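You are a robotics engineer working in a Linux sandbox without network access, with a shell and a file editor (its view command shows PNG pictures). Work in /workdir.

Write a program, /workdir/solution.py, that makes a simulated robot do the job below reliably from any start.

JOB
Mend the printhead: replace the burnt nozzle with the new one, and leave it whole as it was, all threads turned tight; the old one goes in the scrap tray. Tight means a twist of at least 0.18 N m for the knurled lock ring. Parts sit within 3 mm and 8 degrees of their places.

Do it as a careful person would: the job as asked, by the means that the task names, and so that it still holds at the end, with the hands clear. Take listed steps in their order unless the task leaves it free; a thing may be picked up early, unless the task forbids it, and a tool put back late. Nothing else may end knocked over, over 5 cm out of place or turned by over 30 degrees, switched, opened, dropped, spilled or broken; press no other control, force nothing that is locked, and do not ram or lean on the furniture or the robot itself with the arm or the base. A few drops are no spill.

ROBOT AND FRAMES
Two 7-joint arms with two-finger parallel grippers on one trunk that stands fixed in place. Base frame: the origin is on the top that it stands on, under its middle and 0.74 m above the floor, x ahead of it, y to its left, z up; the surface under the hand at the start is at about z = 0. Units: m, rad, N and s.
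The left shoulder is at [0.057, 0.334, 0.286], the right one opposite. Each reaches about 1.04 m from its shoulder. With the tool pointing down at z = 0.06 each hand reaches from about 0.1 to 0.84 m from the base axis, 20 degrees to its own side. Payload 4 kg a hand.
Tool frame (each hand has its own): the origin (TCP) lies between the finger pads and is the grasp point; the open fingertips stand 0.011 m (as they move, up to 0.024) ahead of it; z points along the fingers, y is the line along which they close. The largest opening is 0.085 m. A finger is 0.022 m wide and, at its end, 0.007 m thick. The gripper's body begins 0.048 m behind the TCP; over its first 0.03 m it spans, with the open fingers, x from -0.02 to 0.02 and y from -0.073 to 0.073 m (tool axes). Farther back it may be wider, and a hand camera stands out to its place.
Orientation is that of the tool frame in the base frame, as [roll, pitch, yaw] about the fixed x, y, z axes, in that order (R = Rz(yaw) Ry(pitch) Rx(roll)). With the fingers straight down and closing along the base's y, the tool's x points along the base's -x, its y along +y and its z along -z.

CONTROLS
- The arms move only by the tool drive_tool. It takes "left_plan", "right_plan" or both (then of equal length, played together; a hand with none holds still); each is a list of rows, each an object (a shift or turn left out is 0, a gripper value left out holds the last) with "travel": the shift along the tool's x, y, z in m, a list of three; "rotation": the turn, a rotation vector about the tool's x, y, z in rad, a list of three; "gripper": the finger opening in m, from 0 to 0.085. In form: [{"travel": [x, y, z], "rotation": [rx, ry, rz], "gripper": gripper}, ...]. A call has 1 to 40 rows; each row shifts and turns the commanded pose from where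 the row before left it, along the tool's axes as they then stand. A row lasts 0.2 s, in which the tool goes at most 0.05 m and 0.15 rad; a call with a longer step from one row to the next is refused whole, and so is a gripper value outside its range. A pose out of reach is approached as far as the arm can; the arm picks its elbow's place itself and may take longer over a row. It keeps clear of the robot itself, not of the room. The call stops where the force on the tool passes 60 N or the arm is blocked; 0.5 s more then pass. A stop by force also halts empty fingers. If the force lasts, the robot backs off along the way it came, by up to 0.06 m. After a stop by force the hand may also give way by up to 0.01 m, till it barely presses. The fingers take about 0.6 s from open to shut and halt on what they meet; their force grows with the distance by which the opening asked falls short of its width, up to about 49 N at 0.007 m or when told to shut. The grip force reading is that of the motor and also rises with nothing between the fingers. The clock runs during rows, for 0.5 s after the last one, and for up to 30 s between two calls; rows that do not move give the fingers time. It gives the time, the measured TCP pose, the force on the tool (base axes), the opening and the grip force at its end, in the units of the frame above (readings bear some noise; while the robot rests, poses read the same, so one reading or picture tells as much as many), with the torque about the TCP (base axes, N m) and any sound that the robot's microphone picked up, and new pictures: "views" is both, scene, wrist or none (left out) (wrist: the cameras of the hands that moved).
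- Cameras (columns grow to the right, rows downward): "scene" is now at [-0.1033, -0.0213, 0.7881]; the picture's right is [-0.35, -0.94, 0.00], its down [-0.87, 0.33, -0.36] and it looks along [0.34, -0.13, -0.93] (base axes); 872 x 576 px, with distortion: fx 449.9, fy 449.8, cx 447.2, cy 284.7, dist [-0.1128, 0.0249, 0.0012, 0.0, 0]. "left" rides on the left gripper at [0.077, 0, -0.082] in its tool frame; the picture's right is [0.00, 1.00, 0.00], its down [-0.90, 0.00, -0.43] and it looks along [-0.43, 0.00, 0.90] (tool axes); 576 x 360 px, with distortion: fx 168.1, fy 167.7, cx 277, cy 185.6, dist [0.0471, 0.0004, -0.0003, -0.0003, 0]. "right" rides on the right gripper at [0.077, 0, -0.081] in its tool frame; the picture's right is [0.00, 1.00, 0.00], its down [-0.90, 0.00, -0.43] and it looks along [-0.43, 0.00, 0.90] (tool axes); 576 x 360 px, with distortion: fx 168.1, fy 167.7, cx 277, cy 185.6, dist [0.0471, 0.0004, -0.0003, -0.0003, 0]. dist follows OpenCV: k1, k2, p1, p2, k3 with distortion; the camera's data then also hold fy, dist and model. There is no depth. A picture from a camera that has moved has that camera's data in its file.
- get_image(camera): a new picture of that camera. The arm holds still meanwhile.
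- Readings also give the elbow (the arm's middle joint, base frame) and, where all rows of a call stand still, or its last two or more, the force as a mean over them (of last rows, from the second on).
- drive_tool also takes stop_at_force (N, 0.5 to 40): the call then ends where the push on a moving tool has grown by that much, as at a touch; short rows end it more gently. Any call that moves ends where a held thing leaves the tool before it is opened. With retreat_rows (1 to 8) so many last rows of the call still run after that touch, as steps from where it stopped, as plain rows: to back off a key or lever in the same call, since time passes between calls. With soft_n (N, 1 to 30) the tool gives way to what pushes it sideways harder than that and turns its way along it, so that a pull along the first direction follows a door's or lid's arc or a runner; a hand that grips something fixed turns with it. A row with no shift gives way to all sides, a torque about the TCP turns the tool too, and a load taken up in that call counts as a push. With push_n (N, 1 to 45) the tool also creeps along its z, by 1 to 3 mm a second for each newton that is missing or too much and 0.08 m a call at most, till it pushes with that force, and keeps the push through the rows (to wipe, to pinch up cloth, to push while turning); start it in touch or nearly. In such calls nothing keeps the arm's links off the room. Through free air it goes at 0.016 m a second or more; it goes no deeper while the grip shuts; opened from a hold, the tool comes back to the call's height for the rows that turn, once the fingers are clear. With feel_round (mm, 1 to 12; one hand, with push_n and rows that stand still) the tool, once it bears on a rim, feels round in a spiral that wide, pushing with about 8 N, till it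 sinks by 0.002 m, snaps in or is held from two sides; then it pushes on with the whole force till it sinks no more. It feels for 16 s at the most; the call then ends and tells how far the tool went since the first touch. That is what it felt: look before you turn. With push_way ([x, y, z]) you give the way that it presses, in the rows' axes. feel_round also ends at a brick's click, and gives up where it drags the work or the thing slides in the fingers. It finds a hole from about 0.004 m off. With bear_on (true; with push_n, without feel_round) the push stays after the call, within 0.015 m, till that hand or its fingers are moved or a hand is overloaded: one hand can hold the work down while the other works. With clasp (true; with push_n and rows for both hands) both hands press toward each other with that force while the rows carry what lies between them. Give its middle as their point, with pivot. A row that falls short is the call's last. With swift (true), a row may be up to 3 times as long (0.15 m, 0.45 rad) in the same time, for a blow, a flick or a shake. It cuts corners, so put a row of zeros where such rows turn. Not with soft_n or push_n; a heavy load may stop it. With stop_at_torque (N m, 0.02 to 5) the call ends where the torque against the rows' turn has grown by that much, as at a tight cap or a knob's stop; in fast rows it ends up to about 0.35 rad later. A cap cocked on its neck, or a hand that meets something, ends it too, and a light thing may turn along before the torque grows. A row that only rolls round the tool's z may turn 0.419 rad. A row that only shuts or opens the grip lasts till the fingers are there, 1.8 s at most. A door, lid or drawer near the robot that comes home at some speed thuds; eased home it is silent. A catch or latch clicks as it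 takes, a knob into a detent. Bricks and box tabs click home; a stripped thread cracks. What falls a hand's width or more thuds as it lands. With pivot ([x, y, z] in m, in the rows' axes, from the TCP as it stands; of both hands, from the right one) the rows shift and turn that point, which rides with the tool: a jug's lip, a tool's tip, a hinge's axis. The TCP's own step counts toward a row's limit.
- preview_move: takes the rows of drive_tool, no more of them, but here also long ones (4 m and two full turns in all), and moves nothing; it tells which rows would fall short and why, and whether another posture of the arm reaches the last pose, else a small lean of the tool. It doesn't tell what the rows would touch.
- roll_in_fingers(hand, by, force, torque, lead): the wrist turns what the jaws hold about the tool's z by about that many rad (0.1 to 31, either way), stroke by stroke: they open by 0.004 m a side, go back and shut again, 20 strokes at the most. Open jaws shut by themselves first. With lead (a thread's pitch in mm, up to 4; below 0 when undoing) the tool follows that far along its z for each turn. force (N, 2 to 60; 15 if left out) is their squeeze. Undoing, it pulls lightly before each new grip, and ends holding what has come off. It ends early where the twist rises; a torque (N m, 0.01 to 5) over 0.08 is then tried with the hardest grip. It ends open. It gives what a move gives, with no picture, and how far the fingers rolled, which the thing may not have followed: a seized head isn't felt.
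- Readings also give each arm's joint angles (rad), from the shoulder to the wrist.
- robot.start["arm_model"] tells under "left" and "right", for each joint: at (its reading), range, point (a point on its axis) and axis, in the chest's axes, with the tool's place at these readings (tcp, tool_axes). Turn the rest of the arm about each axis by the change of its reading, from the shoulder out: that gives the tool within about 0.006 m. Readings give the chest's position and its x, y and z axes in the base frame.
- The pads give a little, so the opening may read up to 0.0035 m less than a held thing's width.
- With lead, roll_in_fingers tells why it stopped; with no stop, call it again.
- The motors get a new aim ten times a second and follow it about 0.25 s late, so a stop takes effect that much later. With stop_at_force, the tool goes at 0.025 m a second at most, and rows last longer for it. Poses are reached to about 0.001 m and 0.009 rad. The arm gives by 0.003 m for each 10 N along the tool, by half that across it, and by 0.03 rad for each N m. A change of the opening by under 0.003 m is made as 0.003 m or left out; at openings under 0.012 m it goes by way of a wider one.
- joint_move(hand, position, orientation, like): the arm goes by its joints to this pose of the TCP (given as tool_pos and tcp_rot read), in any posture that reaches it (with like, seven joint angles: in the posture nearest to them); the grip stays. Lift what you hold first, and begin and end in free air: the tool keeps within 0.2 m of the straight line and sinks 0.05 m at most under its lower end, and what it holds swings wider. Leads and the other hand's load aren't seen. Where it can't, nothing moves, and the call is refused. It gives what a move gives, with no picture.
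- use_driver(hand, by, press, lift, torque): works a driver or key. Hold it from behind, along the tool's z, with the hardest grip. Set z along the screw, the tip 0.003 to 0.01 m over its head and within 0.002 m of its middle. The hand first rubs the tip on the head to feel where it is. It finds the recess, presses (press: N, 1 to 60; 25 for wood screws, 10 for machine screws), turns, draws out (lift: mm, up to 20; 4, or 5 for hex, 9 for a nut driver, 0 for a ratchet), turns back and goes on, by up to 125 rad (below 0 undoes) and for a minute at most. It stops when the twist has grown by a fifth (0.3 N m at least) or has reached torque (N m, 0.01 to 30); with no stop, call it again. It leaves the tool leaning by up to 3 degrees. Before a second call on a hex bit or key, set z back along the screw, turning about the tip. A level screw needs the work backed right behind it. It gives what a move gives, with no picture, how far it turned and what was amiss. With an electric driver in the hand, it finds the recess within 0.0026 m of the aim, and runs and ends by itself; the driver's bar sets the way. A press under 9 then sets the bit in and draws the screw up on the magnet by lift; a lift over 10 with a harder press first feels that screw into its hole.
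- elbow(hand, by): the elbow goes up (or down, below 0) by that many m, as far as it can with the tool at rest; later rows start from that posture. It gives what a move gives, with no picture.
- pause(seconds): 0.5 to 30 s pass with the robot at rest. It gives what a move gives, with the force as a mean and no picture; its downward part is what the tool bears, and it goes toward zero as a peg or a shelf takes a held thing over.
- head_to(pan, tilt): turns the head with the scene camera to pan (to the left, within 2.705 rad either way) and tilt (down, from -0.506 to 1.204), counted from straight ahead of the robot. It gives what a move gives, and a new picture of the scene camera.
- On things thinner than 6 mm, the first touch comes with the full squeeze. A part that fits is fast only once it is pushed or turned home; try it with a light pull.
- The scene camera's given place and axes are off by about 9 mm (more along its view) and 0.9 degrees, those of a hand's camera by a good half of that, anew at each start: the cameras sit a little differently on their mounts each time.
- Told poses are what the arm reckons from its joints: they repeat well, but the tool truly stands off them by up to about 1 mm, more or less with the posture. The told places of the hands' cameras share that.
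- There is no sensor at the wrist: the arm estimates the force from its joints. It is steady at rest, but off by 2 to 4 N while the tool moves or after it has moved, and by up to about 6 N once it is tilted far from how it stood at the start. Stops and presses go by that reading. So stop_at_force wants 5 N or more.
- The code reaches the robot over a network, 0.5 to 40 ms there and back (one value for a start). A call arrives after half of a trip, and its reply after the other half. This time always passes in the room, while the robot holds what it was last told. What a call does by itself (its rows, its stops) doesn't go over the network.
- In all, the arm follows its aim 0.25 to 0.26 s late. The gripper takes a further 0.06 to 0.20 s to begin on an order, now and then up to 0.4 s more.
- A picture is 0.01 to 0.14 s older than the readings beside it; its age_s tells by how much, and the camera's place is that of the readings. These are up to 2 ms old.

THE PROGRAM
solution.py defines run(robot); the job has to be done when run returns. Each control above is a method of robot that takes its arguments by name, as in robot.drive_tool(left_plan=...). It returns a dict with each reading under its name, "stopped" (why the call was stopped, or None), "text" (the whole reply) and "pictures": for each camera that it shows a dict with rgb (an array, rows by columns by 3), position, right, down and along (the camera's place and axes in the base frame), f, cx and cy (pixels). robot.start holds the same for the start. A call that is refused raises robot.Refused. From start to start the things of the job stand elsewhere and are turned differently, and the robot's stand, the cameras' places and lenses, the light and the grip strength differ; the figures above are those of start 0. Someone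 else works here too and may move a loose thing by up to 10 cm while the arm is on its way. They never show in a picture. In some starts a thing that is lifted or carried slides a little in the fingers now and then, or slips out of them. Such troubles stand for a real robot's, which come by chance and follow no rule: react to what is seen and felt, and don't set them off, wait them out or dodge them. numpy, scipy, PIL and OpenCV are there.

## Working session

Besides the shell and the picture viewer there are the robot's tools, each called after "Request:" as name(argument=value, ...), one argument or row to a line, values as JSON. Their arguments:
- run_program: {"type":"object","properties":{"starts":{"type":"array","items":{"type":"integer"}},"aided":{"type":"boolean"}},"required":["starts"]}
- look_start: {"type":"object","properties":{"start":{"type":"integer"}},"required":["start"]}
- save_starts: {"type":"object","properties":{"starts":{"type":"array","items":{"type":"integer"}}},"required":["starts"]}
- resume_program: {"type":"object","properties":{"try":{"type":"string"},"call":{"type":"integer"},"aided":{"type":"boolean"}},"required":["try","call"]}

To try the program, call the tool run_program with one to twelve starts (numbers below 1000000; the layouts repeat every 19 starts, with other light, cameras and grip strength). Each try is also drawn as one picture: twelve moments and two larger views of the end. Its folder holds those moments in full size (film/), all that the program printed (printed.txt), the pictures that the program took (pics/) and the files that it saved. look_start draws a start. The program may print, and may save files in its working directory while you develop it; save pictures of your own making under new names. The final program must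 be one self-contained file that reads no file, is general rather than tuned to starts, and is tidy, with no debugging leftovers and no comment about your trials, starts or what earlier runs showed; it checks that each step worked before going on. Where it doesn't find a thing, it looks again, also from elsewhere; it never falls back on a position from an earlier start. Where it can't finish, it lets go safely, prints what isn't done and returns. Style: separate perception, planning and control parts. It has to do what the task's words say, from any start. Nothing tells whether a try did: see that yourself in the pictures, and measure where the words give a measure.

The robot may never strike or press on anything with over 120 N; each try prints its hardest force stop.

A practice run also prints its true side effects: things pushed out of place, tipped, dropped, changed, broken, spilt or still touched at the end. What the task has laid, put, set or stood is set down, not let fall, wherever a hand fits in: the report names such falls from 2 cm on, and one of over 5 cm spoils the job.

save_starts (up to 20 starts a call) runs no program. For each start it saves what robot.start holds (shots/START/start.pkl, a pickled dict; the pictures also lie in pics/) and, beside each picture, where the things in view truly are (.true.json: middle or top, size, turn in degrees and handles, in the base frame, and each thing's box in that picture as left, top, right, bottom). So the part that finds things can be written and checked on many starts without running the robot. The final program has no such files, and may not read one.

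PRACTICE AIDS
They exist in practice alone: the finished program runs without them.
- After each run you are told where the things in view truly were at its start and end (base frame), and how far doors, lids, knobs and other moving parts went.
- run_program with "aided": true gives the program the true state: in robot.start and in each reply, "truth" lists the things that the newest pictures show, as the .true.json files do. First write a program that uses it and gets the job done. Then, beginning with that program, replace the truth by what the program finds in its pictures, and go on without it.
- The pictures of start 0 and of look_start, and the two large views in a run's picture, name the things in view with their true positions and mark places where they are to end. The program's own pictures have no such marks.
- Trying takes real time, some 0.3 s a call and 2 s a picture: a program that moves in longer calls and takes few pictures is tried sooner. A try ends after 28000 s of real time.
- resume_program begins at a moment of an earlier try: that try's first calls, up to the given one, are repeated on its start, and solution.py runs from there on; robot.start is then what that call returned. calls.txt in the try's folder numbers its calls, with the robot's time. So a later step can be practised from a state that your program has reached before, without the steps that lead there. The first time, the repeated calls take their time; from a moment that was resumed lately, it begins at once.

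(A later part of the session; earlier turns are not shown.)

```bash
cd /workdir && wc -l src/*.py dev/*.py && cat src/00_head.py src/10_things.py
```

```text
   149 src/00_head.py
   122 src/10_things.py
   363 src/20_perception.py
   392 src/30_planning.py
   156 src/40_control.py
   381 src/50_handling.py
   193 src/60_job.py
   114 dev/aided1.py
     1 dev/arm.py
    50 dev/base.py
     8 dev/c.py
    51 dev/dbg.py
    25 dev/e1.py
    27 dev/e2.py
    28 dev/e3.py
    26 dev/e4.py
     7 dev/e5.py
    26 dev/e6.py
    16 dev/geo1.py
    10 dev/groups.py
    28 dev/hist.py
    24 dev/kin0.py
    26 dev/off.py
     3 dev/sub.py
    14 dev/sum1.py
    28 dev/t_cal.py
     9 dev/t_dark.py
    18 dev/t_end.py
    28 dev/t_fix.py
    18 dev/t_grasp.py
    13 dev/t_hold.py
    28 dev/t_lie.py
     5 dev/t_m2.py
    15 dev/t_mast.py
    15 dev/t_path.py
    15 dev/t_plan.py
    21 dev/t_probe.py
    26 dev/t_prof.py
    11 dev/t_ring.py
    12 dev/t_seat.py
    10 dev/t_view.py
     9 dev/tail.py
    25 dev/tail_flip.py
    23 dev/tail_probe.py
    10 dev/v.py
    26 dev/world.py
     6 dev/x1.py
  2611 total
"""Replace the burnt nozzle of the printhead.

The fan duct is pulled off and the lock ring unscrewed, the burnt nozzle is laid
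in the scrap tray, the new one is put in the socket, and ring and duct go back on.

Parts of this file: geometry, what the things look like, perception (pictures in,
poses out), planning (poses in, paths out), control (the robot's calls) and the job.
"""
import contextlib
import copy
import itertools
import math
from dataclasses import dataclass, field, replace
from functools import partial

import cv2
import numpy as np
from scipy.optimize import least_squares
from scipy.spatial.transform import Rotation

HANDS = ("left", "right")


class Trouble(Exception):
    """A step did not work."""


# ============================================================================
# Geometry
# ============================================================================

UP = np.array([0.0, 0.0, 1.0])
FINGERS_DOWN = np.diag([-1.0, 1.0, -1.0])
UPRIGHT, LYING, UPSIDE_DOWN = range(3)


def vec(*values):
    return np.array(values, float)


def norm(v):
    return float(np.linalg.norm(v))


def unit(v):
    return v / (np.linalg.norm(v, axis=-1, keepdims=True) + 1e-12)


def wrap(angle):
    return (angle + np.pi) % (2 * np.pi) - np.pi


def turn(rotation_vector):
    return Rotation.from_rotvec(rotation_vector).as_matrix()


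def turn_vector(matrix):
    return Rotation.from_matrix(matrix).as_rotvec()


def about_z(angle):
    return turn(vec(0, 0, angle))


def about_y(angle):
    return turn(vec(0, angle, 0))


def angle_between(a, b):
    return math.atan2(norm(np.cross(a, b)), float(a @ b))


def swing(a, b):
    """The shortest turn from direction a to direction b, as a rotation vector."""
    normal = np.cross(a, b)
    if norm(normal) < 1e-9:
        normal = np.cross(a, vec(0.6, 0.8, 0.0))
    return unit(normal) * angle_between(a, b)


@dataclass
class Pose:
    """A frame: its origin p and its axes R (columns)."""
    p: np.ndarray
    R: np.ndarray = field(default_factory=lambda: np.eye(3))

    @property
    def axis(self):
        return self.R[:, 2]

    @property
    def tilt(self):
        return angle_between(self.axis, UP)

    @property
    def stance(self):
        return round(self.tilt / (np.pi / 2))

    def __matmul__(self, other):
        return Pose(self.p + self.R @ other.p, self.R @ other.R)

    def inverse(self):
        return Pose(-self.R.T @ self.p, self.R.T)

    def apply(self, points):
        return np.asarray(points) @ self.R.T + self.p

    def shifted(self, shift):
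        return Pose(self.p + shift, self.R)

    def spun(self, angle):
        return Pose(self.p, self.R @ about_z(angle))


def hand_pose(position, yaw, lean=0.0):
    """Fingers down, turned by yaw and leant about their closing line."""
    return Pose(np.asarray(position, float), about_z(yaw) @ FINGERS_DOWN @ about_y(lean))


@dataclass
class Box:
    pose: Pose
    half: np.ndarray

    def distance(self, points):
        excess = np.abs((points - self.pose.p) @ self.pose.R) - self.half
        return np.linalg.norm(np.maximum(excess, 0), axis=-1) + np.minimum(excess.max(-1), 0)


@dataclass
class Cylinder:
    """From its pose's origin along its axis."""
    pose: Pose
    radius: float
    length: float

    def distance(self, points):
        local = (points - self.pose.p) @ self.pose.R
        excess = np.stack([np.hypot(local[..., 0], local[..., 1]) - self.radius,
                           np.abs(local[..., 2] - self.length / 2) - self.length / 2], -1)
        return np.linalg.norm(np.maximum(excess, 0), axis=-1) + np.minimum(excess.max(-1), 0)


def block(pose, low, high):
    """The box between two corners given in a frame."""
    low, high = np.asarray(low, float), np.asarray(high, float)
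    return Box(Pose(pose.apply((low + high) / 2), pose.R), (high - low) / 2)


# ============================================================================
# The things of the job
# ============================================================================


def circle(radius, z, count):
    angles = np.arange(count) * 2 * np.pi / count
    return np.stack([radius * np.cos(angles), radius * np.sin(angles), np.full(count, z)], 1)


def rectangle(half_x, half_y, z, count=6):
    steps = np.linspace(-1, 1, count)
    return np.array([(x * half_x, y * half_y, z) for x in steps for y in steps if max(abs(x), abs(y)) == 1])


def upright_box(half_x, half_y, height, x=0.0, y=0.0):
    return Box(Pose(vec(x, y, height / 2)), vec(half_x, half_y, height / 2))


@dataclass(frozen=True, eq=False)
class Part:
    """A round part. Its frame lies in the middle of its foot, with z along its axis."""
    name: str
    colour: str
    profile: tuple       # the stretches (z0, r0, z1, r1) that show in its colour
    width: float         # where it is gripped
    reach: float         # the fingertips stay this far above its foot
    seat: float          # the height of its foot on the printhead
    depth: float         # how far it goes up till it is well clear of the printhead
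    lying_tilt: float = np.pi / 2
    bores: tuple = ()    # of a hollow part: the radii of the hole in its top and of the mouth at its foot

    @property
    def length(self):
        return self.profile[-1][2]

    @property
    def radius(self):
        return max(stretch[3] for stretch in self.profile)

    @property
    def middle(self):
        """The middle of what shows in its colour."""
        return UP * (self.profile[0][0] + self.length) / 2

    @property
    def reversal(self):
        """The pose that takes the same room end for end."""
        return Pose(2 * self.middle, about_y(np.pi))

    def hulls(self):
        return [np.vstack([circle(r0, z0, 20), circle(r1, z1, 20)]) for z0, r0, z1, r1 in self.profile]

    def body(self, pose):
        return Cylinder(pose, self.radius, self.length)

    def resting(self, place, stance=UPRIGHT, heading=0.0):
        """Its pose on the table, with its middle over a place."""
        R = about_z(heading) @ about_y((0.0, self.lying_tilt, np.pi)[stance])
        lowest = 0.0 if stance == UPRIGHT else (np.vstack(self.hulls()) @ R.T)[:, 2].min()
        return Pose(vec(*(place - R @ self.middle)[:2], -lowest), R)


@dataclass(frozen=True, eq=False)
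class Fixture:
    """A thing that stands on the table. Its frame lies on the table, with x along its long side.

    It is known either as a box of one colour or by probes: points at which a picture shows given colours."""
    name: str
    solids: tuple        # the room that it takes
    colour: str = ""
    size: tuple = ()
    probes: tuple = ()
    yaws: tuple = (0.0, np.pi)

    @property
    def middle(self):
        return UP * self.size[2] / 2

    def hulls(self):
        return [np.vstack([rectangle(self.size[0] / 2, self.size[1] / 2, z, 2) for z in (0, self.size[2])])]

    def bodies(self, pose):
        return [replace(solid, pose=pose @ solid.pose) for solid in self.solids]

    def points(self, pose):
        """Points that fill the room that it takes."""
        lattice = np.array(list(itertools.product(np.linspace(-1, 1, 5), repeat=3)))
        return np.vstack([box.pose.apply(lattice * (box.half + 0.003)) for box in self.bodies(pose)])


NOZZLE = dict(profile=((0.018, 0.007, 0.023, 0.0085), (0.023, 0.006, 0.038, 0.006), (0.038, 0.004, 0.045, 0.001)),
              width=0.012, reach=0.0245, seat=0.0745, depth=0.034, lying_tilt=math.radians(98))
NEW = Part("new nozzle", "gold", **NOZZLE)
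BURNT = Part("burnt nozzle", "brown", **NOZZLE)
RING = Part("lock ring", "red", ((0, 0.015, 0.013, 0.015),), width=0.03, reach=0.002, seat=0.0875, depth=0.044,
            bores=(0.0065, 0.011))
DUCT = Part("fan duct", "orange", ((0, 0.023, 0.042, 0.023),), width=0.046, reach=0.0175, seat=0.066, depth=0.072,
            bores=(0.009, 0.0187))
DUCT_TOP = DUCT.seat + DUCT.length
DUCT_MARKS = 12

PRINTHEAD = Fixture(
    "printhead", (upright_box(0.065, 0.045, 0.008), upright_box(0.045, 0.027, 0.066),
                  Cylinder(Pose(np.zeros(3)), 0.01, 0.094)),
    probes=(("blue", rectangle(0.058, 0.038, 0.006)), ("wood", rectangle(0.075, 0.055, 0.0)),
            ("orange", circle(0.02, DUCT_TOP - 0.002, 12))))
TRAY = Fixture(
    "scrap tray", (upright_box(0.06, 0.045, 0.004), *(upright_box(0.002, 0.045, 0.025, x=x) for x in (-0.058, 0.058)),
                   *(upright_box(0.06, 0.002, 0.025, y=y) for y in (-0.043, 0.043))),
    colour="gold", size=(0.12, 0.09, 0.025))
HOLDER = Fixture("nozzle holder", (upright_box(0.032, 0.025, 0.028),), colour="teal", size=(0.064, 0.05, 0.028))
SHEET = Pose(np.zeros(3), turn(vec(-0.47, 0, 0)))
LEAFLET = Fixture(
    "leaflet", (block(SHEET, (-0.21, 0, 0), (0.21, 0.03, 0.3)), upright_box(0.21, 0.06, 0.15, y=0.14)),
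    probes=(("grey", SHEET.apply([(x, 0, 0.012) for x in np.linspace(-0.2, 0.2, 17)])),
            ("grey", SHEET.apply([(x, 0, z) for x in (-0.2, 0.2) for z in np.linspace(0.02, 0.12, 6)])),
            ("wood", np.array([(x, -0.012, 0) for x in np.linspace(-0.2, 0.2, 17)])),
            ("wood", SHEET.apply([(x, 0, z) for x in (-0.222, 0.222) for z in np.linspace(0, 0.06, 5)]))),
    yaws=(-2.7, -0.4))
```

```bash
cd /workdir && cat src/30_planning.py
```

```text
# ============================================================================
# Planning
# ============================================================================

TABLE = block(Pose(np.zeros(3)), (-2, -2, -1), (2, 2, 0))
MAST = [Cylinder(Pose(vec(0, 0, 0)), 0.047, 0.06),
        block(Pose(np.zeros(3)), (-0.12, -0.028, 0.06), (0.073, 0.028, 0.11)),
        Cylinder(Pose(vec(-0.042, 0, 0.1)), 0.024, 0.8)]


LENS = vec(0.077, 0, -0.082)
HEADROOM = 0.052         # the hand travels over any loose part, also one that is not where it was seen
APPROACH = 0.04          # the last stretch to a grasp is this long and straight
PLAY = 0.02              # by this much the open fingers are wider than the part between them


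def tips_ahead(opening):
    """How far the fingertips stand ahead of the TCP at this opening."""
    link = 0.05715
    return 0.024 - link + math.sqrt(link ** 2 - (opening / 2 - 0.0062) ** 2)


def hand_spheres(opening):
    """Spheres (x, y, z, radius in the tool frame) that fill fingers, gripper and camera."""
    tip, half = tips_ahead(opening), opening / 2
    spheres = []
    for side in (-1, 1):
        for back, x in itertools.product((0.0035, 0.011, 0.019, 0.027), (-0.0075, 0.0, 0.0075)):
            spheres.append((x, side * (half + 0.0035), tip - back, 0.0037))
        for x in (-0.01, 0.01):
            spheres.append((x, side * (half + 0.0035), tip - 0.001, 0.0014))
        for x in (-0.004, 0.004):
            spheres.append((x, side * (half + 0.007), tip - 0.022, 0.007))
        spheres.append((0, side * (half + 0.010), tip - 0.036, 0.013))
        spheres.append((0, side * (half + 0.014), tip - 0.052, 0.017))
        spheres.append((0, side * (half / 2 + 0.031), -0.066, 0.021))
        spheres.append((0, side * (half / 4 + 0.042), -0.088, 0.021))
        spheres.append((0.058, side * 0.024, -0.175, 0.025))
    spheres += [(0, 0, z, 0.045) for z in (-0.105, -0.14, -0.18, -0.22, -0.265, -0.31)]
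    spheres += [(0.08, 0, -0.092, 0.023), (0.055, 0, -0.11, 0.02)]
    return np.array(spheres)


def clearance(centres, radii, obstacles):
    """The least gap between spheres (..., n, 3) and obstacles, for each set of spheres."""
    gap = np.full(centres.shape[:-2], np.inf)
    for obstacle in obstacles:
        gap = np.minimum(gap, (obstacle.distance(centres) - radii).min(-1))
    return gap


@dataclass
class Spheres:
    centres: np.ndarray
    radii: np.ndarray

    def distance(self, points):
        apart = np.linalg.norm(points[..., None, :] - self.centres, axis=-1)
        return (apart - self.radii).min(-1)


class ArmModel:
    """Kinematics of one arm. Plans use the posture in which the elbow is highest."""

    MARGINS = vec(0.05, 0.15, 0.1, 0.06, 0.7, 0.08, 0.3)
    LEAST_BENDS = vec(0.4, 0.3)      # of elbow and wrist
    STEPS = vec(0.045, 0.045, 0.045, 0.05, 0.08, 0.08, 0.11)     # the most that each joint turns in a row

    def __init__(self, model, chest):
        self.model, self.chest = model, np.array(chest)
        tool, joints, axes = self.forward(np.zeros(7))
        self.signs = np.sign(axes.sum(1))
        self.low, self.high = np.sort(np.array(model["range"]).T * self.signs, 0) + [self.MARGINS, -self.MARGINS]
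        self.low[[3, 5]] = self.LEAST_BENDS
        self.shoulder = vec(*joints[0, :2], joints[1, 2])
        self.upper, self.fore, self.wrist = np.diff([*joints[[1, 3, 5], 2], tool.p[2]])
        self.tool_at_zero = tool.R
        self.pillar = Cylinder(Pose(self.shoulder * (1, 1, 0)), 0.064, self.shoulder[2] + 0.05)
        self.rest = self.outward(self.shoulder + vec(0.32, 0.06 * np.sign(self.shoulder[1]), 0.04))

    def forward(self, angles):
        """The tool's pose, and a point and the axis of each joint."""
        frame, joints, axes = Pose(self.chest), [], []
        for angle, at, point, axis in zip(angles, *(self.model[k] for k in ("at", "point", "axis"))):
            point, axis = np.array(point), unit(np.array(axis))
            joints.append(frame.apply(point))
            axes.append(frame.R @ axis)
            R = turn(axis * (angle - at))
            frame = frame @ Pose(point - R @ point, R)
        tool = frame @ Pose(np.array(self.model["tcp"]), np.array(self.model["tool_axes"]).T)
        return tool, np.array(joints), np.array(axes)

    def solve(self, poses):
        """For many poses: the joint angles (about z and y in turn), elbows, wrists, and whether it is in reach."""
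        orientations = np.array([pose.R for pose in poses])
        wrists = np.array([pose.p for pose in poses]) - self.wrist * orientations[:, :, 2]
        line = wrists - self.shoulder
        span = np.linalg.norm(line, axis=1, keepdims=True)
        ahead = (self.upper ** 2 - self.fore ** 2 + span ** 2) / (2 * span)
        aside = np.sqrt(np.maximum(self.upper ** 2 - ahead ** 2, 1e-6))
        line = line / span
        elbows = self.shoulder + ahead * line + aside * unit(UP - line[:, 2:] * line)
        upper, fore = unit(elbows - self.shoulder), unit(wrists - elbows)
        hinge = unit(np.cross(upper, fore))
        heading = np.arctan2(-hinge[:, 0], hinge[:, 1])
        raised = np.arctan2(upper[:, 0] * np.cos(heading) + upper[:, 1] * np.sin(heading), upper[:, 2])
        bend = np.arccos(np.clip((upper * fore).sum(1), -1, 1))
        m = np.stack([np.cross(hinge, fore), hinge, fore], 1) @ orientations @ self.tool_at_zero.T
        angles = np.stack([heading, raised, 0 * bend, bend, np.arctan2(m[:, 1, 2], m[:, 0, 2]),
                           np.arccos(np.clip(m[:, 2, 2], -1, 1)), np.arctan2(m[:, 2, 1], -m[:, 2, 0])], 1)
        return angles, elbows, wrists, ((angles > self.low) & (angles < self.high)).all(1)

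    def poses(self, angles):
        """The tool's poses at joint angles such as solve gives."""
        upper = Rotation.from_euler("ZY", angles[:, :2])
        fore = upper * Rotation.from_rotvec(angles[:, 3:4] * (0, 1, 0))
        hand = fore * Rotation.from_euler("ZYZ", angles[:, 4:])
        places = self.shoulder + self.upper * upper.apply(UP) + self.fore * fore.apply(UP) + self.wrist * hand.apply(UP)
        return [Pose(p, R @ self.tool_at_zero) for p, R in zip(places, hand.as_matrix())]

    def posture(self, pose):
        """The joints' readings at a pose."""
        return self.solve([pose])[0][0] * self.signs

    def twist(self, pose):
        return -self.solve([pose])[0][0, 6]

    def link_spheres(self, elbows, wrists):
        steps = np.linspace(0, 1, 6)[None, 1:, None]
        upper = self.shoulder + steps * (elbows - self.shoulder)[:, None]
        fore = elbows[:, None] + steps * (wrists - elbows)[:, None]
        return np.concatenate([upper, fore], 1), np.full(10, 0.052)

    def resting_bodies(self):
        """The arm at rest, as obstacles for the other one."""
        _, elbows, wrists, _ = self.solve([self.rest])
        links, radii = self.link_spheres(elbows, wrists)
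        hand = hand_spheres(0.085)
        hand = np.vstack([hand[hand[:, 3] > 0.015], (0, 0, -0.01, 0.04)])
        return [self.pillar, Spheres(np.vstack([links[0], self.rest.apply(hand[:, :3])]), np.r_[radii, hand[:, 3]] + 0.01)]

    def outward(self, position, twist=0.0):
        """Fingers down with the last joint at `twist` from the middle of its range."""
        line = position - self.shoulder
        return hand_pose(position, math.atan2(line[1], line[0]) + np.pi + twist)


class Planner:
    """Finds clear poses and paths for one arm among the given obstacles."""

    def __init__(self, arm, obstacles, opening, load=None, shunned=()):
        self.arm, self.obstacles, self.shunned = arm, obstacles, shunned
        self.spheres = hand_spheres(opening)
        if load is not None:
            self.spheres = np.vstack([self.spheres, load])

    def gaps(self, poses):
        """The gap that hand and arm leave at each pose."""
        _, elbows, wrists, _ = self.arm.solve(poses)
        hand = np.array([pose.apply(self.spheres[:, :3]) for pose in poses])
        return np.minimum(clearance(hand, self.spheres[:, 3], self.obstacles + [self.arm.pillar]),
                          clearance(*self.arm.link_spheres(elbows, wrists), self.obstacles))

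    def room(self, poses):
        """The same, but -1 at poses out of reach."""
        in_reach, room = self.arm.solve(poses)[3], np.full(len(poses), -1.0)
        if in_reach.any():
            room[in_reach] = self.gaps(list(itertools.compress(poses, in_reach)))
        return room

    def mishaps(self, pose):
        """How often a pose like this one has led to trouble."""
        return sum(norm(pose.p - bad.p) < 0.05 and np.trace(pose.R.T @ bad.R) > 2.6 for bad in self.shunned)

    def path(self, start, goal, margin=0.015):
        """The plainest clear way: up, across by the joints, and down. None if there is none."""
        if self.room([goal])[0] < -0.002:
            return None
        ends = self.gaps([start, goal])
        floor = HEADROOM - min((self.spheres[:, :3] @ end.R[2] - self.spheres[:, 3]).min() for end in (start, goal))
        lowest = 0.0 if norm((goal.p - start.p)[:2]) < 0.03 else floor
        best, best_gap = None, 0.0
        for height, bends, skew in self._ways((lowest, floor + 0.04, 0.16, 0.2, 0.25, 0.31)):
            first, last = self._raised(start, height), self._raised(goal, height)
            across = self._across(first, last, bends, skew)
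            sags = min(pose.p[2] for pose in across) < min(first.p[2], last.p[2]) - 0.005
            if bends.any() and (sags or not self.arm.solve(across)[3].all()):
                continue
            poses = straight(start, first, 0.02) + across + straight(last, goal, 0.02)
            places, gaps = np.array([pose.p for pose in poses]), self.gaps(poses)
            gone, to_go = (np.linalg.norm(places - end.p, axis=1) for end in (start, goal))
            if (gaps > np.minimum(np.minimum(ends[0] + 0.2 * gone, ends[1] + 0.2 * to_go), margin) - 0.002).all():
                return poses
            # A hand that is hemmed in at the start only has to come free by and by.
            least_gap = (gaps - np.minimum(ends[0] - 0.003 + 0.1 * gone, 0)).min()
            if least_gap > best_gap:
                best, best_gap = poses, least_gap
        return best

    @staticmethod
    def _ways(heights):
        """(height, how the joints bend aside on the way across, how late they do): plain ones, then random ones."""
        for height, (shoulder, elbow) in itertools.product(heights, ((0, 0), (-0.1, 0), (0.1, -0.35), (-0.2, 0.2))):
            yield height, vec(0, shoulder, 0, elbow, 0, -shoulder - elbow, 0), 1.0
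        random = np.random.default_rng(0)
        for spread in np.linspace(0.15, 0.6, 400):
            bends = random.normal(0, spread, 7) * (0.5, 0.8, 0, 1.5, 0.7, 1, 1)
            yield random.choice(heights), bends, 2 ** random.uniform(-1.2, 1.2)

    def _raised(self, pose, height):
        """The pose brought up to a height, or as near to it as the arm can."""
        way = [pose] + straight(pose, pose.shifted(UP * max(height - pose.p[2], 0)), 0.01)
        return way[np.cumprod(self.arm.solve(way)[3][1:]).sum()]

    def _across(self, first, last, bends, skew):
        """Poses from one to the other by the joints."""
        here, there = self.arm.solve([first, last])[0]
        steps = np.linspace(0, 1, 400)[:, None]
        angles = here + steps * (there - here) + np.sin(np.pi * steps ** skew) * bends
        rows = np.cumsum(np.abs(np.diff(angles, axis=0) / self.arm.STEPS).max(1)).astype(int)
        between = angles[1:-1][np.diff(rows) > 0]
        return (self.arm.poses(between) if len(between) else []) + [last]


def straight(start, goal, step, turn_step=0.12):
    """Poses on the straight line after start, up to goal."""
    shift, rotation = goal.p - start.p, turn_vector(start.R.T @ goal.R)
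    count = math.ceil(max(norm(shift) / step, norm(rotation) / turn_step) - 1e-6)
    return [Pose(start.p + shift * k / count, start.R @ turn(rotation * k / count)) for k in range(1, count + 1)]


def load_spheres(part, hold):
    """Spheres that outline a held part, in the tool frame."""
    points = np.vstack([circle(radius, z, 8) for z in np.linspace(0.002, part.length - 0.002, 3)
                        for radius in (0.0, part.radius - 0.002)])
    return np.c_[hold.apply(np.unique(points, axis=0)), np.full(27, 0.002)]


def viewpoints(planner, target, count, ahead=0.055, margin=0.012):
    """Clear hand poses from which the camera sees the target from directions far apart."""
    slants = [np.zeros(3)] + [slant * side for slant in (0.35, 0.7) for side in circle(1, 0, 8)]
    turns = [turn(slant) @ about_z(k * np.pi / 8) @ FINGERS_DOWN for slant in slants for k in range(16)]
    poses = [Pose(target - R @ vec(-0.005, 0, ahead), R) for R in turns]
    lenses = np.array([pose.apply(LENS) for pose in poses])
    sights = target + np.linspace(0.2, 0.9, 12)[:, None] * (lenses - target)[:, None]
    room = np.minimum(planner.room(poses), planner.room([pose.shifted(0.05 * UP) for pose in poses]))
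    usable = (room > margin) & (clearance(sights, 0.0, planner.obstacles) > 0.004)
    poses = [pose for pose, good in zip(poses, usable) if good]
    directions = unit(lenses[usable] - target)
    worth = -2 * np.maximum(directions[:, 2] - 0.9, 0)
    worth -= [0.8 * angle_between(pose.axis, -UP) + planner.mishaps(pose) for pose in poses]
    chosen, apart = [], np.array([0.1 * abs(planner.arm.twist(pose)) + 1 for pose in poses])
    while poses and len(chosen) < count:
        index = (apart + worth - 9 * (apart < 0.25)).argmax()
        if apart[index] < 0.25:
            break
        chosen.append(poses[index])
        apart = np.minimum(apart, np.linalg.norm(directions - directions[index], axis=1))
    return sorted(chosen, key=planner.arm.twist)


def grasps(part):
    """(cost, the tool's pose in the part's frame): the pads lie along the axis and lean in their own plane."""
    ahead = tips_ahead(part.width)
    pad = np.array([(x, 0, ahead - back) for x in np.linspace(-0.011, 0.011, 23) for back in np.linspace(0, 0.036, 37)])
    flange = math.sqrt(part.radius ** 2 - (part.width / 2) ** 2) or part.radius
    low, high = next((z0, z1) for z0, r0, z1, _ in part.profile if 2 * r0 == part.width)
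    gripped = np.arange(low, high, 0.0005)[:, None] * UP
    for lean in np.radians((0, 15, -15, 30, -30, 45, -45, 60, -60, 80, -80, 90, -90)):
        R = FINGERS_DOWN @ about_y(lean)
        for aside in np.arange(-0.010, 0.0101, 0.002) if lean else (0.0,):
            grasp = Pose(vec(aside, 0, 0) - (ahead - 0.008) * R[:, 2], R)
            points = grasp.apply(pad)
            grasp = grasp.shifted(UP * (part.reach - points[np.abs(points[:, 0]) <= flange, 2].min()))
            x, _, z = grasp.inverse().apply(gripped).T
            contact = 0.0005 * np.sum((np.abs(x) < 0.0095) & (z < ahead - 0.0015))
            if contact >= 0.005:
                cost = abs(lean) + 60 * max(0.012 - contact, 0) + 10 * abs(aside)
                yield cost, grasp
                if part.bores:
                    yield cost, part.reversal @ grasp


def spins(pose, count=24):
    return [pose.spun(k * 2 * np.pi / count) for k in range(count)]


def pose_costs(planner, poses):
    """How awkward each working pose is, with its ways out upwards and backwards; infinite where it can't be taken."""
    costs = np.full(len(poses), np.inf)
    level = [k for k, pose in enumerate(poses) if abs(pose.R[2, 1]) < 0.25]
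    if level:
        at = planner.room([poses[k] for k in level])
        out = np.minimum(planner.room([poses[k].shifted(0.05 * UP) for k in level]),
                         planner.room([poses[k].shifted(-APPROACH * poses[k].axis) for k in level]))
        for k, near, far in zip(level, at, out):
            if min(near, far) > 0:
                twist = planner.arm.twist(poses[k])
                costs[k] = (0.06 * abs(twist) + 30 * max(0.01 - near, 0) + 20 * max(0.02 - far, 0)
                            + 0.3 * planner.mishaps(poses[k]))
    return costs


def choose_goal(planner, hold, goals):
    """(cost, goal): the easiest of the poses in which a part that is held so may be put down."""
    costs = pose_costs(planner, [goal @ hold.inverse() for goal in goals])
    return min(zip(costs, goals), key=lambda entry: entry[0], default=(np.inf, None))


def choose_grasp(planner, part, pose, goals):
    """(cost, the tool's pose in the part's frame) that serves both to take the part and to put it at a goal."""
    best = (np.inf, None)
    for base, grasp in sorted(grasps(part), key=lambda entry: entry[0]):
        if base >= best[0]:
            break
        choices = [spun @ grasp for spun in spins(Pose(np.zeros(3)))]
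        costs = base + pose_costs(planner, [pose @ choice for choice in choices])
        for k in [k for k in costs.argsort() if costs[k] < best[0]][:None if len(goals) < 12 else 1]:
            best = min(best, (costs[k] + choose_goal(planner, choices[k].inverse(), goals)[0], choices[k]),
                       key=lambda entry: entry[0])
    return best


def slanting_ways(planner, place):
    """The headings along which the hand can lean over a place from both ends."""
    headings = np.arange(16) * np.pi / 8
    room = planner.room([hand_pose(place + 0.035 * UP, yaw, lean) for yaw in headings for lean in (-0.8, 0.8)])
    clear = room.reshape(16, 2).min(1) > 0.004
    return headings[clear | np.roll(clear, 8)]


def settled_hold(tool, part, pose):
    """A part's pose in the tool frame once the pads have brought it into their middle plane."""
    hold = tool.inverse() @ pose
    R = turn(swing(hold.axis, hold.axis * (1, 0, 1))) @ hold.R
    return Pose(hold.apply(part.middle) * (1, 0, 1) - R @ part.middle, R)


class Bench:
    """What is known of the things on the table."""

    def __init__(self):
        self.fixtures, self.parts = {}, {}
        self.overview = None    # a picture that shows where the table is bare

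    def obstacles(self, but=None):
        bodies = [body for fixture, pose in self.fixtures.items() for body in fixture.bodies(pose)]
        return MAST + bodies + [part.body(pose) for part, pose in self.parts.items() if part is not but]

    def seat(self, part):
        return Pose(self.fixtures[PRINTHEAD].p + UP * part.seat)

    def is_mounted(self, pose):
        """Whether a part in this pose is on the printhead's axis."""
        return norm((pose.p - self.fixtures[PRINTHEAD].p)[:2]) < 0.006 and pose.tilt < 0.3

    def is_in_tray(self, part, pose):
        ends = self.fixtures[TRAY].inverse().apply(pose.apply([(0, 0, 0), (0, 0, part.length)]))
        return (np.abs(ends[:, :2]) < np.array(TRAY.size[:2]) / 2).all() and ends[:, 2].min() < 0.015

    def tray_goals(self):
        """Poses in which a nozzle is let go on the tray's floor: lying, or well leant over."""
        floor, poses = self.fixtures[TRAY].p + 0.006 * UP, []
        for heading in np.arange(16) * np.pi / 8:
            poses += spins(Pose(floor, about_z(heading)) @ Pose(vec(-0.022, 0, 0), about_y(0.85)))
            poses += spins(BURNT.resting(floor, LYING, heading).shifted(floor[2] * UP))
        return poses

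    def spots(self, part):
        """Free places on the table near the printhead, the best first."""
        head = self.fixtures[PRINTHEAD].p
        places = np.array([place for place in grid(head, 0.24, 0.02) if place[0] > 0.1])
        columns = places[:, None] + np.array([0.01, 0.06, 0.11])[:, None] * UP
        room = clearance(columns, part.radius, self.obstacles(part))
        from_new = np.linalg.norm(places - self.parts[NEW].p, axis=1) if part is not NEW and NEW in self.parts else 1.0
        bare = self.overview.sample(self.overview.colours["wood"], places[:, None] + circle(0.035, 0, 12)).mean(1)
        worth = (4 * np.minimum(room, 0.06) + np.minimum(from_new, 0.2) + 0.2 * bare
                 - np.linalg.norm(places - head, axis=1))
        return [places[k] for k in (-worth).argsort() if room[k] > 0.03 and bare[k] > 0.5]

    def without_lookalikes(self, picture, part):
        """The picture without the part's colour on other things that have it too."""
        fixtures = (LEAFLET, TRAY) if part is NEW else (LEAFLET,)
        clouds = [fixture.points(self.fixtures[fixture]) for fixture in fixtures if fixture in self.fixtures]
        if part is BURNT:
            clouds += [pose.apply(np.vstack(other.hulls())) for other, pose in self.parts.items() if other is not part]
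        return picture.without(part.colour, clouds)

    def surface_over(self, place, but):
        """The lowest point over a place that lies within no obstacle."""
        column = place + np.arange(0, 0.15, 0.005)[:, None] * UP
        return column[(clearance(column[:, None], 0.0, self.obstacles(but)) > 0).argmax()]
```

```bash
cd /workdir && cat src/50_handling.py
```

```text
# ============================================================================
# Handling: finding, taking and placing parts
# ============================================================================


@dataclass
class Load:
    """A part in a hand, with its pose in the tool frame."""
    hand: Hand
    part: Part
    hold: Pose

    @property
    def pose(self):
        return self.hand.pose @ self.hold

    def tool_for(self, pose):
        return pose @ self.hold.inverse()

    @property
    def held(self):
        return abs(self.hand.opening - self.part.width) < 0.0035


class Handler:
    """Puts perception, planning and control together."""

    def __init__(self, robot):
        self.rig, self.bench = Rig(robot), Bench()
        self.hands = list(self.rig.hands.values())
        self.axes = {}          # the printhead's axis, as each hand reckons it
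        self.load = None
        self.unsure = set()     # parts that may not be where they were last known
        self.witnesses = {}     # the part that has just been located, and the hands that have looked at it
        self.marks_turn = None  # of the duct's marks as they were at first
        self.attempted = None   # the pose that a hand last set out for
        self.shunned = []       # such poses that led to trouble

    # ---- Moving about ----

    def planner(self, hand, opening=None, but=None, load=None):
        obstacles = [TABLE] + self.bench.obstacles(but) + self.rig.other(hand).arm.resting_bodies()
        return Planner(hand.arm, obstacles, hand.opening if opening is None else opening, load, self.shunned)

    def grasp_planner(self, hand, part):
        """For the fingers both open and shut round the part."""
        return self.planner(hand, part.width + PLAY, but=part, load=hand_spheres(part.width))

    def try_travel(self, hand, goal, margin=0.015):
        """Go to a pose, if there is a clear way."""
        if goal is not hand.arm.rest:
            self.park(self.rig.other(hand))
        self.attempted = goal
        carried = self.load and self.load.hand is hand
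        spheres = load_spheres(self.load.part, self.load.hold) if carried else None
        path = self.planner(hand, load=spheres).path(hand.aim, goal, margin)
        if path is None:
            log('NOPATH', hand.name, *[(np.round(q.p, 3).tolist(), np.round(hand.arm.posture(q), 2).tolist()) for q in (hand.aim, goal)])  #DBG
            return False
        hand.move(path)
        hand.raise_elbow()
        return True

    def travel(self, hand, goal, margin=0.015):
        if not self.try_travel(hand, goal, margin):
            raise Trouble(f"there is no clear way for the {hand.name} hand")

    def park(self, hand):
        if not hand.at_rest:
            self.travel(hand, hand.arm.rest)

    def seat(self, part, hand):
        return Pose(self.axes[hand] + UP * part.seat)

    # ---- Looking ----

    def overviews(self):
        """Pictures of the table: from the head, then from the hands."""
        for hand in self.hands:
            self.park(hand)
        for pan in (0.0, 0.7, -0.7):
            yield self.rig.look(pan)
        for hand in self.hands:
            for x, y, twist in itertools.product((0.3,), (0.25, 0.0, -0.15), (-1.5, 1.5)):
                pose = hand.arm.outward(vec(x, y * np.sign(hand.arm.shoulder[1]), 0.31), twist)
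                if self.planner(hand).room([pose])[0] > 0.02:
                    self.travel(hand, pose)
                    yield hand.look()

    def survey(self):
        """Find the printhead and what stands round it, and calibrate the hands' cameras on it."""
        for hand in self.hands:
            hand.jump(hand.arm.rest)
            hand.set_opening(0.06)
        fixtures = self.bench.fixtures
        for picture in self.overviews():
            head = fixtures.get(PRINTHEAD) or find_fixture(PRINTHEAD, [picture], vec(0.35, 0, 0), 0.35)
            if head:
                fixtures[PRINTHEAD] = head
                self.bench.overview = self.bench.overview or picture
                self.note_fixtures([picture])
            if all(fixture in fixtures for fixture in (PRINTHEAD, TRAY, LEAFLET)):
                break
        for fixture in (PRINTHEAD, TRAY):
            if fixture not in fixtures:
                raise Trouble(f"the {fixture.name} was not found")
        self.bench.parts[DUCT] = self.bench.seat(DUCT)
        pictures = [picture for hand in self.hands for picture in self.calibrate_camera(hand)]
        fixtures[PRINTHEAD] = Pose(np.mean(list(self.axes.values()), 0), fixtures[PRINTHEAD].R)
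        self.bench.parts.update({part: self.bench.seat(part) for part in (DUCT, RING, BURNT)})
        self.note_fixtures(pictures)

    def note_fixtures(self, pictures, which=(TRAY, HOLDER, LEAFLET)):
        """Bring the places of the loose fixtures up to date."""
        fixtures = self.bench.fixtures
        for fixture in which:
            known = fixtures.get(fixture)
            around, reach = (known.p, 0.12) if known else (fixtures[PRINTHEAD].p, 0.4)
            fixtures.update({fixture: pose for pose in [find_fixture(fixture, pictures, around, reach)] if pose})

    def calibrate_camera(self, hand):
        """Look at the duct's marks from all round. That gives the camera's mount and the printhead's axis."""
        duct = self.bench.parts[DUCT]
        high = viewpoints(self.planner(hand), duct.apply(UP * DUCT.length), 1, ahead=0.11, margin=0.04)
        if not high:
            raise Trouble(f"the {hand.name} hand can't get over the printhead")
        self.travel(hand, high[0], margin=0.04)
        pictures = [hand.look()]
        head = find_fixture(PRINTHEAD, pictures, duct.p, 0.05, agreement=0.45)
        if not head:
            raise Trouble(f"the {hand.name} camera doesn't show the printhead")
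        self.bench.fixtures[PRINTHEAD] = head
        self.bench.parts[DUCT] = duct = self.bench.seat(DUCT)
        self.note_fixtures(pictures, [LEAFLET])
        for pose in viewpoints(self.planner(hand), duct.apply(UP * DUCT.length), 4, ahead=0.05):
            self.travel(hand, pose)
            pictures.append(hand.look())
        cameras, pixels = [], []
        for picture in pictures:
            marks = find_marks(picture, fit_outline(DUCT, [picture], duct, SLIDE, 0.02).pose.shifted(UP * DUCT.length))
            if marks:
                cameras.append(picture.camera)
                pixels.append(picture.camera.project(marks.p))
                self.marks_turn = marks.R
        if len(cameras) < 3:
            raise Trouble(f"the {hand.name} camera doesn't show the fan duct's marks")
        hand.mount, self.axes[hand], error = calibrate(cameras, pixels, duct.p)
        log('CALIB', hand.name, len(cameras), np.round(hand.mount.p * 1000, 1), np.round(turn_vector(hand.mount.R) * 1000, 1), 'axis', np.round(self.axes[hand] * 1000, 1), 'err', round(error * 1000, 2))  #DBG
        if error > 0.001:
            raise Trouble(f"the {hand.name} camera's pictures don't agree with one another")
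        for picture in pictures:
            picture.camera = picture.camera.remounted(hand.mount)
        return pictures

    def locate(self, part, hands=None):
        """The part's pose: it is looked for where it was last, then wherever its colour shows."""
        known = self.bench.parts.get(part)
        found = known and self.inspect(part, known.apply(part.middle), hands or self.hands)
        if not found:
            found = next(filter(None, (self.inspect(part, place, self.hands) for place in self.likely_places(part))), None)
        if not found:
            raise Trouble(f"the {part.name} was not found")
        pose, hand, picture = found
        if part is DUCT and known and pose.tilt < 0.1:
            pose = with_duct_turn(picture, pose, known, self.marks_turn)
        self.bench.parts[part] = pose
        self.witnesses = {part: {hand, *self.witnesses.get(part, ())}}
        self.unsure.discard(part)
        debug_pose(part, pose)  #DBG
        return pose

    def likely_places(self, part):
        tried = []
        for picture in self.overviews():
            for pixel in blobs(self.bench.without_lookalikes(picture, part), part)[:6]:
                place = picture.camera.onto_level(pixel, part.middle[2])
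                if norm(place - self.bench.fixtures[PRINTHEAD].p) < 0.6 and all(norm(place - t) > 0.03 for t in tried):
                    tried.append(place)
                    yield place

    def look_round(self, part, place, hands):
        """The hand that can best look at a place from several sides, and its pictures."""
        place = self.bench.surface_over(place, part)
        ahead = max(0.035 + part.length / 2, 0.072 - place[2])
        options = [(hand, viewpoints(self.planner(hand, 0.06), place, 3, ahead)) for hand in hands]
        hand, views = max(options, key=lambda option: sum(0.5 - pose.axis[2] for pose in option[1])
                          - 0.3 * norm(option[0].pose.p - place))
        twists = [abs(hand.arm.twist(view) - hand.twist) for view in views]
        pictures = []
        for view in views[::-1] if views and twists[-1] < twists[0] else views:
            if self.try_travel(hand, view):
                hand.set_opening(0.06)
                pictures.append(hand.look())
            else:
                self.shunned.append(view)
        self.note_fixtures(pictures, [f for f in (TRAY, HOLDER) if pictures and f in self.bench.fixtures
                                      and norm(self.bench.fixtures[f].p - place) < 0.15])
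        return hand, [self.bench.without_lookalikes(picture, part) for picture in pictures]

    def inspect(self, part, place, hands, again=2):
        """Look for the part at a place and round it. Returns its pose, the hand that saw it and a picture."""
        hand, pictures = self.look_round(part, place, hands)
        for point in meeting_points(part, pictures, place)[:3]:
            sighting = find_pose(part, pictures, point)
            if sighting.agreement > 0.4 and norm(point - place) > 0.025 and again:
                self.bench.parts[part] = sighting.pose
                return self.inspect(part, point, self.hands, again - 1)
            if sighting.agreement > 0.55:
                return sighting.pose, hand, pictures[-1]
        return None

    def check_place(self, hand, part, pose, slack):
        """Make sure that the hand's camera shows the part in this pose."""
        picture = self.bench.without_lookalikes(hand.look(), part)
        sighting = fit_outline(part, [picture], pose, SLIDE, 0.004)
        aside = np.cross(sighting.pose.p - pose.p, unit(pose.apply(part.middle) - picture.camera.pose.p))
        log('   check', part.name, round(sighting.agreement, 2), round(norm(aside) * 1000, 1))  #DBG
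        if sighting.agreement < 0.4 or norm(aside) > slack:
            raise Trouble(f"the {part.name} isn't where it should be")

    # ---- Taking and placing ----

    def plan_grasp(self, part, goals):
        """The hand that takes the part and its grasp, or None. A hand that is at work already is preferred."""
        pose = self.bench.parts[part]
        plans = [(*choose_grasp(self.grasp_planner(hand, part), part, pose, goals(hand)), hand) for hand in self.hands]
        _, grasp, hand = min(plans, key=lambda plan: plan[0] + 0.15 * plan[2].at_rest)
        log('GRASP', part.name, [(p[2].name, round(float(p[0]), 2)) for p in plans], grasp and (np.round(grasp.p * 1000), round(math.degrees(angle_between(grasp.axis, -UP)))))  #DBG
        return grasp and (hand, grasp)

    def plan_move(self, part, goals):
        """(where the part goes next, hand, grasp): to its goals, or first to a free place if it lies badly for that."""
        pose = self.bench.parts[part]
        ways = [goals] if pose.tilt < 0.2 or not part.bores else []
        for stance in sorted({max(pose.stance - 1, UPRIGHT), pose.stance}):
            ways.append(partial(self.spot_goals, part, stance=stance, slanting=True))
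        for way in ways:
            plan = self.plan_grasp(part, way)
            if plan:
                return (way, *plan)
        self.unsure.add(part)
        raise Trouble(f"no hand can take the {part.name} where it is")

    def reach_round(self, hand, part, tool):
        """Bring the open fingers round the part."""
        self.witnesses = {}
        self.unsure.add(part)
        hand.set_opening(part.width + PLAY)
        self.travel(hand, tool.shifted(-APPROACH * tool.axis))
        hand.settle(tool.shifted(-(APPROACH - 0.004) * tool.axis))
        if hand.feel(tool.p - hand.aim.p, 9) and norm(hand.pose.p - tool.p) > 0.002:
            raise Trouble(f"the fingers met something on their way to the {part.name}")

    def grip(self, hand, part, pose):
        """Shut the fingers on the part; if they come down on its flange, then a little higher."""
        for rise in (0.0, 0.002, 0.004):
            hand.set_opening(part.width - 0.012)
            load = Load(hand, part, settled_hold(hand.pose, part, pose.shifted(rise * pose.axis)))
            if load.held:
                return load
            on_flange = part.width < hand.opening < 2 * part.radius + 0.003
            hand.set_opening(part.width + PLAY)
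            if not on_flange:
                break
            hand.settle(hand.aim.shifted(0.002 * pose.axis))
        if part is BURNT:
            del self.bench.parts[part]
        raise Trouble(f"the fingers didn't shut on the {part.name}")

    def take(self, part, goals):
        """Grip the part so that it can go to one of goals(hand), and lift it clear."""
        for _ in range(8):
            way, hand, grasp = self.plan_move(part, goals)
            pose = self.bench.parts[part]
            if self.bench.is_mounted(pose):
                pose = Pose(self.axes[hand] + UP * pose.p[2], pose.R)
                self.reach_round(hand, part, pose @ grasp)
                self.lift(self.grip(hand, part, pose), part.depth + 0.004)
            elif hand in self.witnesses.get(part, ()):
                self.reach_round(hand, part, pose @ grasp)
                self.check_place(hand, part, pose, 0.003)
                self.lift(self.grip(hand, part, pose), 0.03)
            else:
                self.locate(part, [hand])
                self.witnesses[part].add(hand)
                continue
            if way is goals:
                return
            self.set_down(way(hand))
            self.locate(part)
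        raise Trouble(f"the {part.name} can't be brought to lie well")

    def lift(self, load, height):
        self.load = load
        self.bench.parts.pop(load.part, None)
        start = load.hand.aim
        load.hand.move(straight(start, start.shifted(0.012 * UP), 0.002) + [start.shifted(height * UP)], 0.01)
        self.check_held()

    def check_held(self):
        if not self.load.held:
            raise Trouble(f"the {self.load.part.name} has left the fingers")

    def hover(self, goals, height):
        """Carry the load over the easiest of the goals. Returns that goal."""
        hand, part = self.load.hand, self.load.part
        cost, goal = choose_goal(self.grasp_planner(hand, part), self.load.hold, goals)
        if not np.isfinite(cost):
            raise Trouble(f"the {hand.name} hand can't put the {part.name} down there")
        self.travel(hand, self.load.tool_for(goal).shifted(height * UP))
        self.check_held()
        return goal

    def lower(self, goal, height):
        """Lower the load from over its goal till it touches. Returns how far it stays above the goal."""
        load = self.load
        load.hand.look()  #DBG
        load.hand.settle(load.tool_for(goal).shifted(height * UP))
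        load.hand.feel(-(height + 0.008) * UP, 8, 0.003)
        self.check_held()
        log('LOWERED', load.part.name, np.round((load.pose.p - goal.p) * 1000, 1))  #DBG
        return load.pose.p[2] - goal.p[2]

    def let_go(self):
        load, self.load = self.load, None
        self.bench.parts[load.part] = load.pose
        load.hand.set_opening(load.part.width + PLAY)
        load.hand.withdraw(APPROACH)

    def spot_goals(self, part, hand, stance=UPRIGHT, slanting=False):
        """Poses at the best free place that the hand reaches well, from above and if need be aslant."""
        planner = self.grasp_planner(hand, part)
        for spot in self.bench.spots(part):
            poses = [hand.arm.outward(spot + UP * height, twist) for height in (0.05, 0.1) for twist in (-1, 0, 1)]
            if planner.room(poses).min() < 0.015 or planner.mishaps(poses[1]):
                continue
            headings = slanting_ways(planner, spot) if slanting else [0.0]
            if len(headings):
                return [pose for heading in (headings if stance == LYING else [0.0])
                        for pose in spins(part.resting(spot, stance, heading))]
        return []

    def set_down(self, goals):
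        """Put the load on the table. It touches early if it has slid down in the fingers."""
        part, goal = self.load.part, self.hover(goals, 0.036)
        if self.lower(goal, 0.028) > max(part.length - part.reach, 0.015):
            raise Trouble(f"the {part.name} met something over the table")
        self.let_go()

    def set_aside(self):
        """Put the load on a free place: upright, if it is held so that it can stand."""
        hand, part = self.load.hand, self.load.part
        for stance, slanting in ((UPRIGHT, False), (UPRIGHT, True), (LYING, True), (UPSIDE_DOWN, True)):
            goals = self.spot_goals(part, hand, stance, slanting)
            if np.isfinite(choose_goal(self.grasp_planner(hand, part), self.load.hold, goals)[0]):
                return self.set_down(goals)
        raise Trouble(f"there is no free place for the {part.name}")

    def unload(self):
        """Put the load down on whatever lies beneath it."""
        if self.load:
            self.load.hand.feel(-self.load.hand.pose.p[2] * UP, 8)
            self.let_go()

    def recover(self):
        """After a trouble: nothing stays in the fingers, and they stand free."""
        load, self.witnesses = self.load, {}
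        if load and load.held:
            over_seat = norm((load.pose.p - self.bench.fixtures[PRINTHEAD].p)[:2]) < 0.02
            load.hand.move([load.hand.aim.shifted(UP * (load.part.depth if over_seat else 0.02))], 0.01)
            self.set_aside()
            return
        if load:
            self.load = None
            over_seat = self.bench.is_mounted(load.pose)
            self.bench.parts[load.part] = self.bench.seat(load.part) if over_seat else load.part.resting(load.pose.p)
        for hand in self.hands:
            if hand.pose.p[2] < 0.15:
                hand.withdraw(APPROACH)
```

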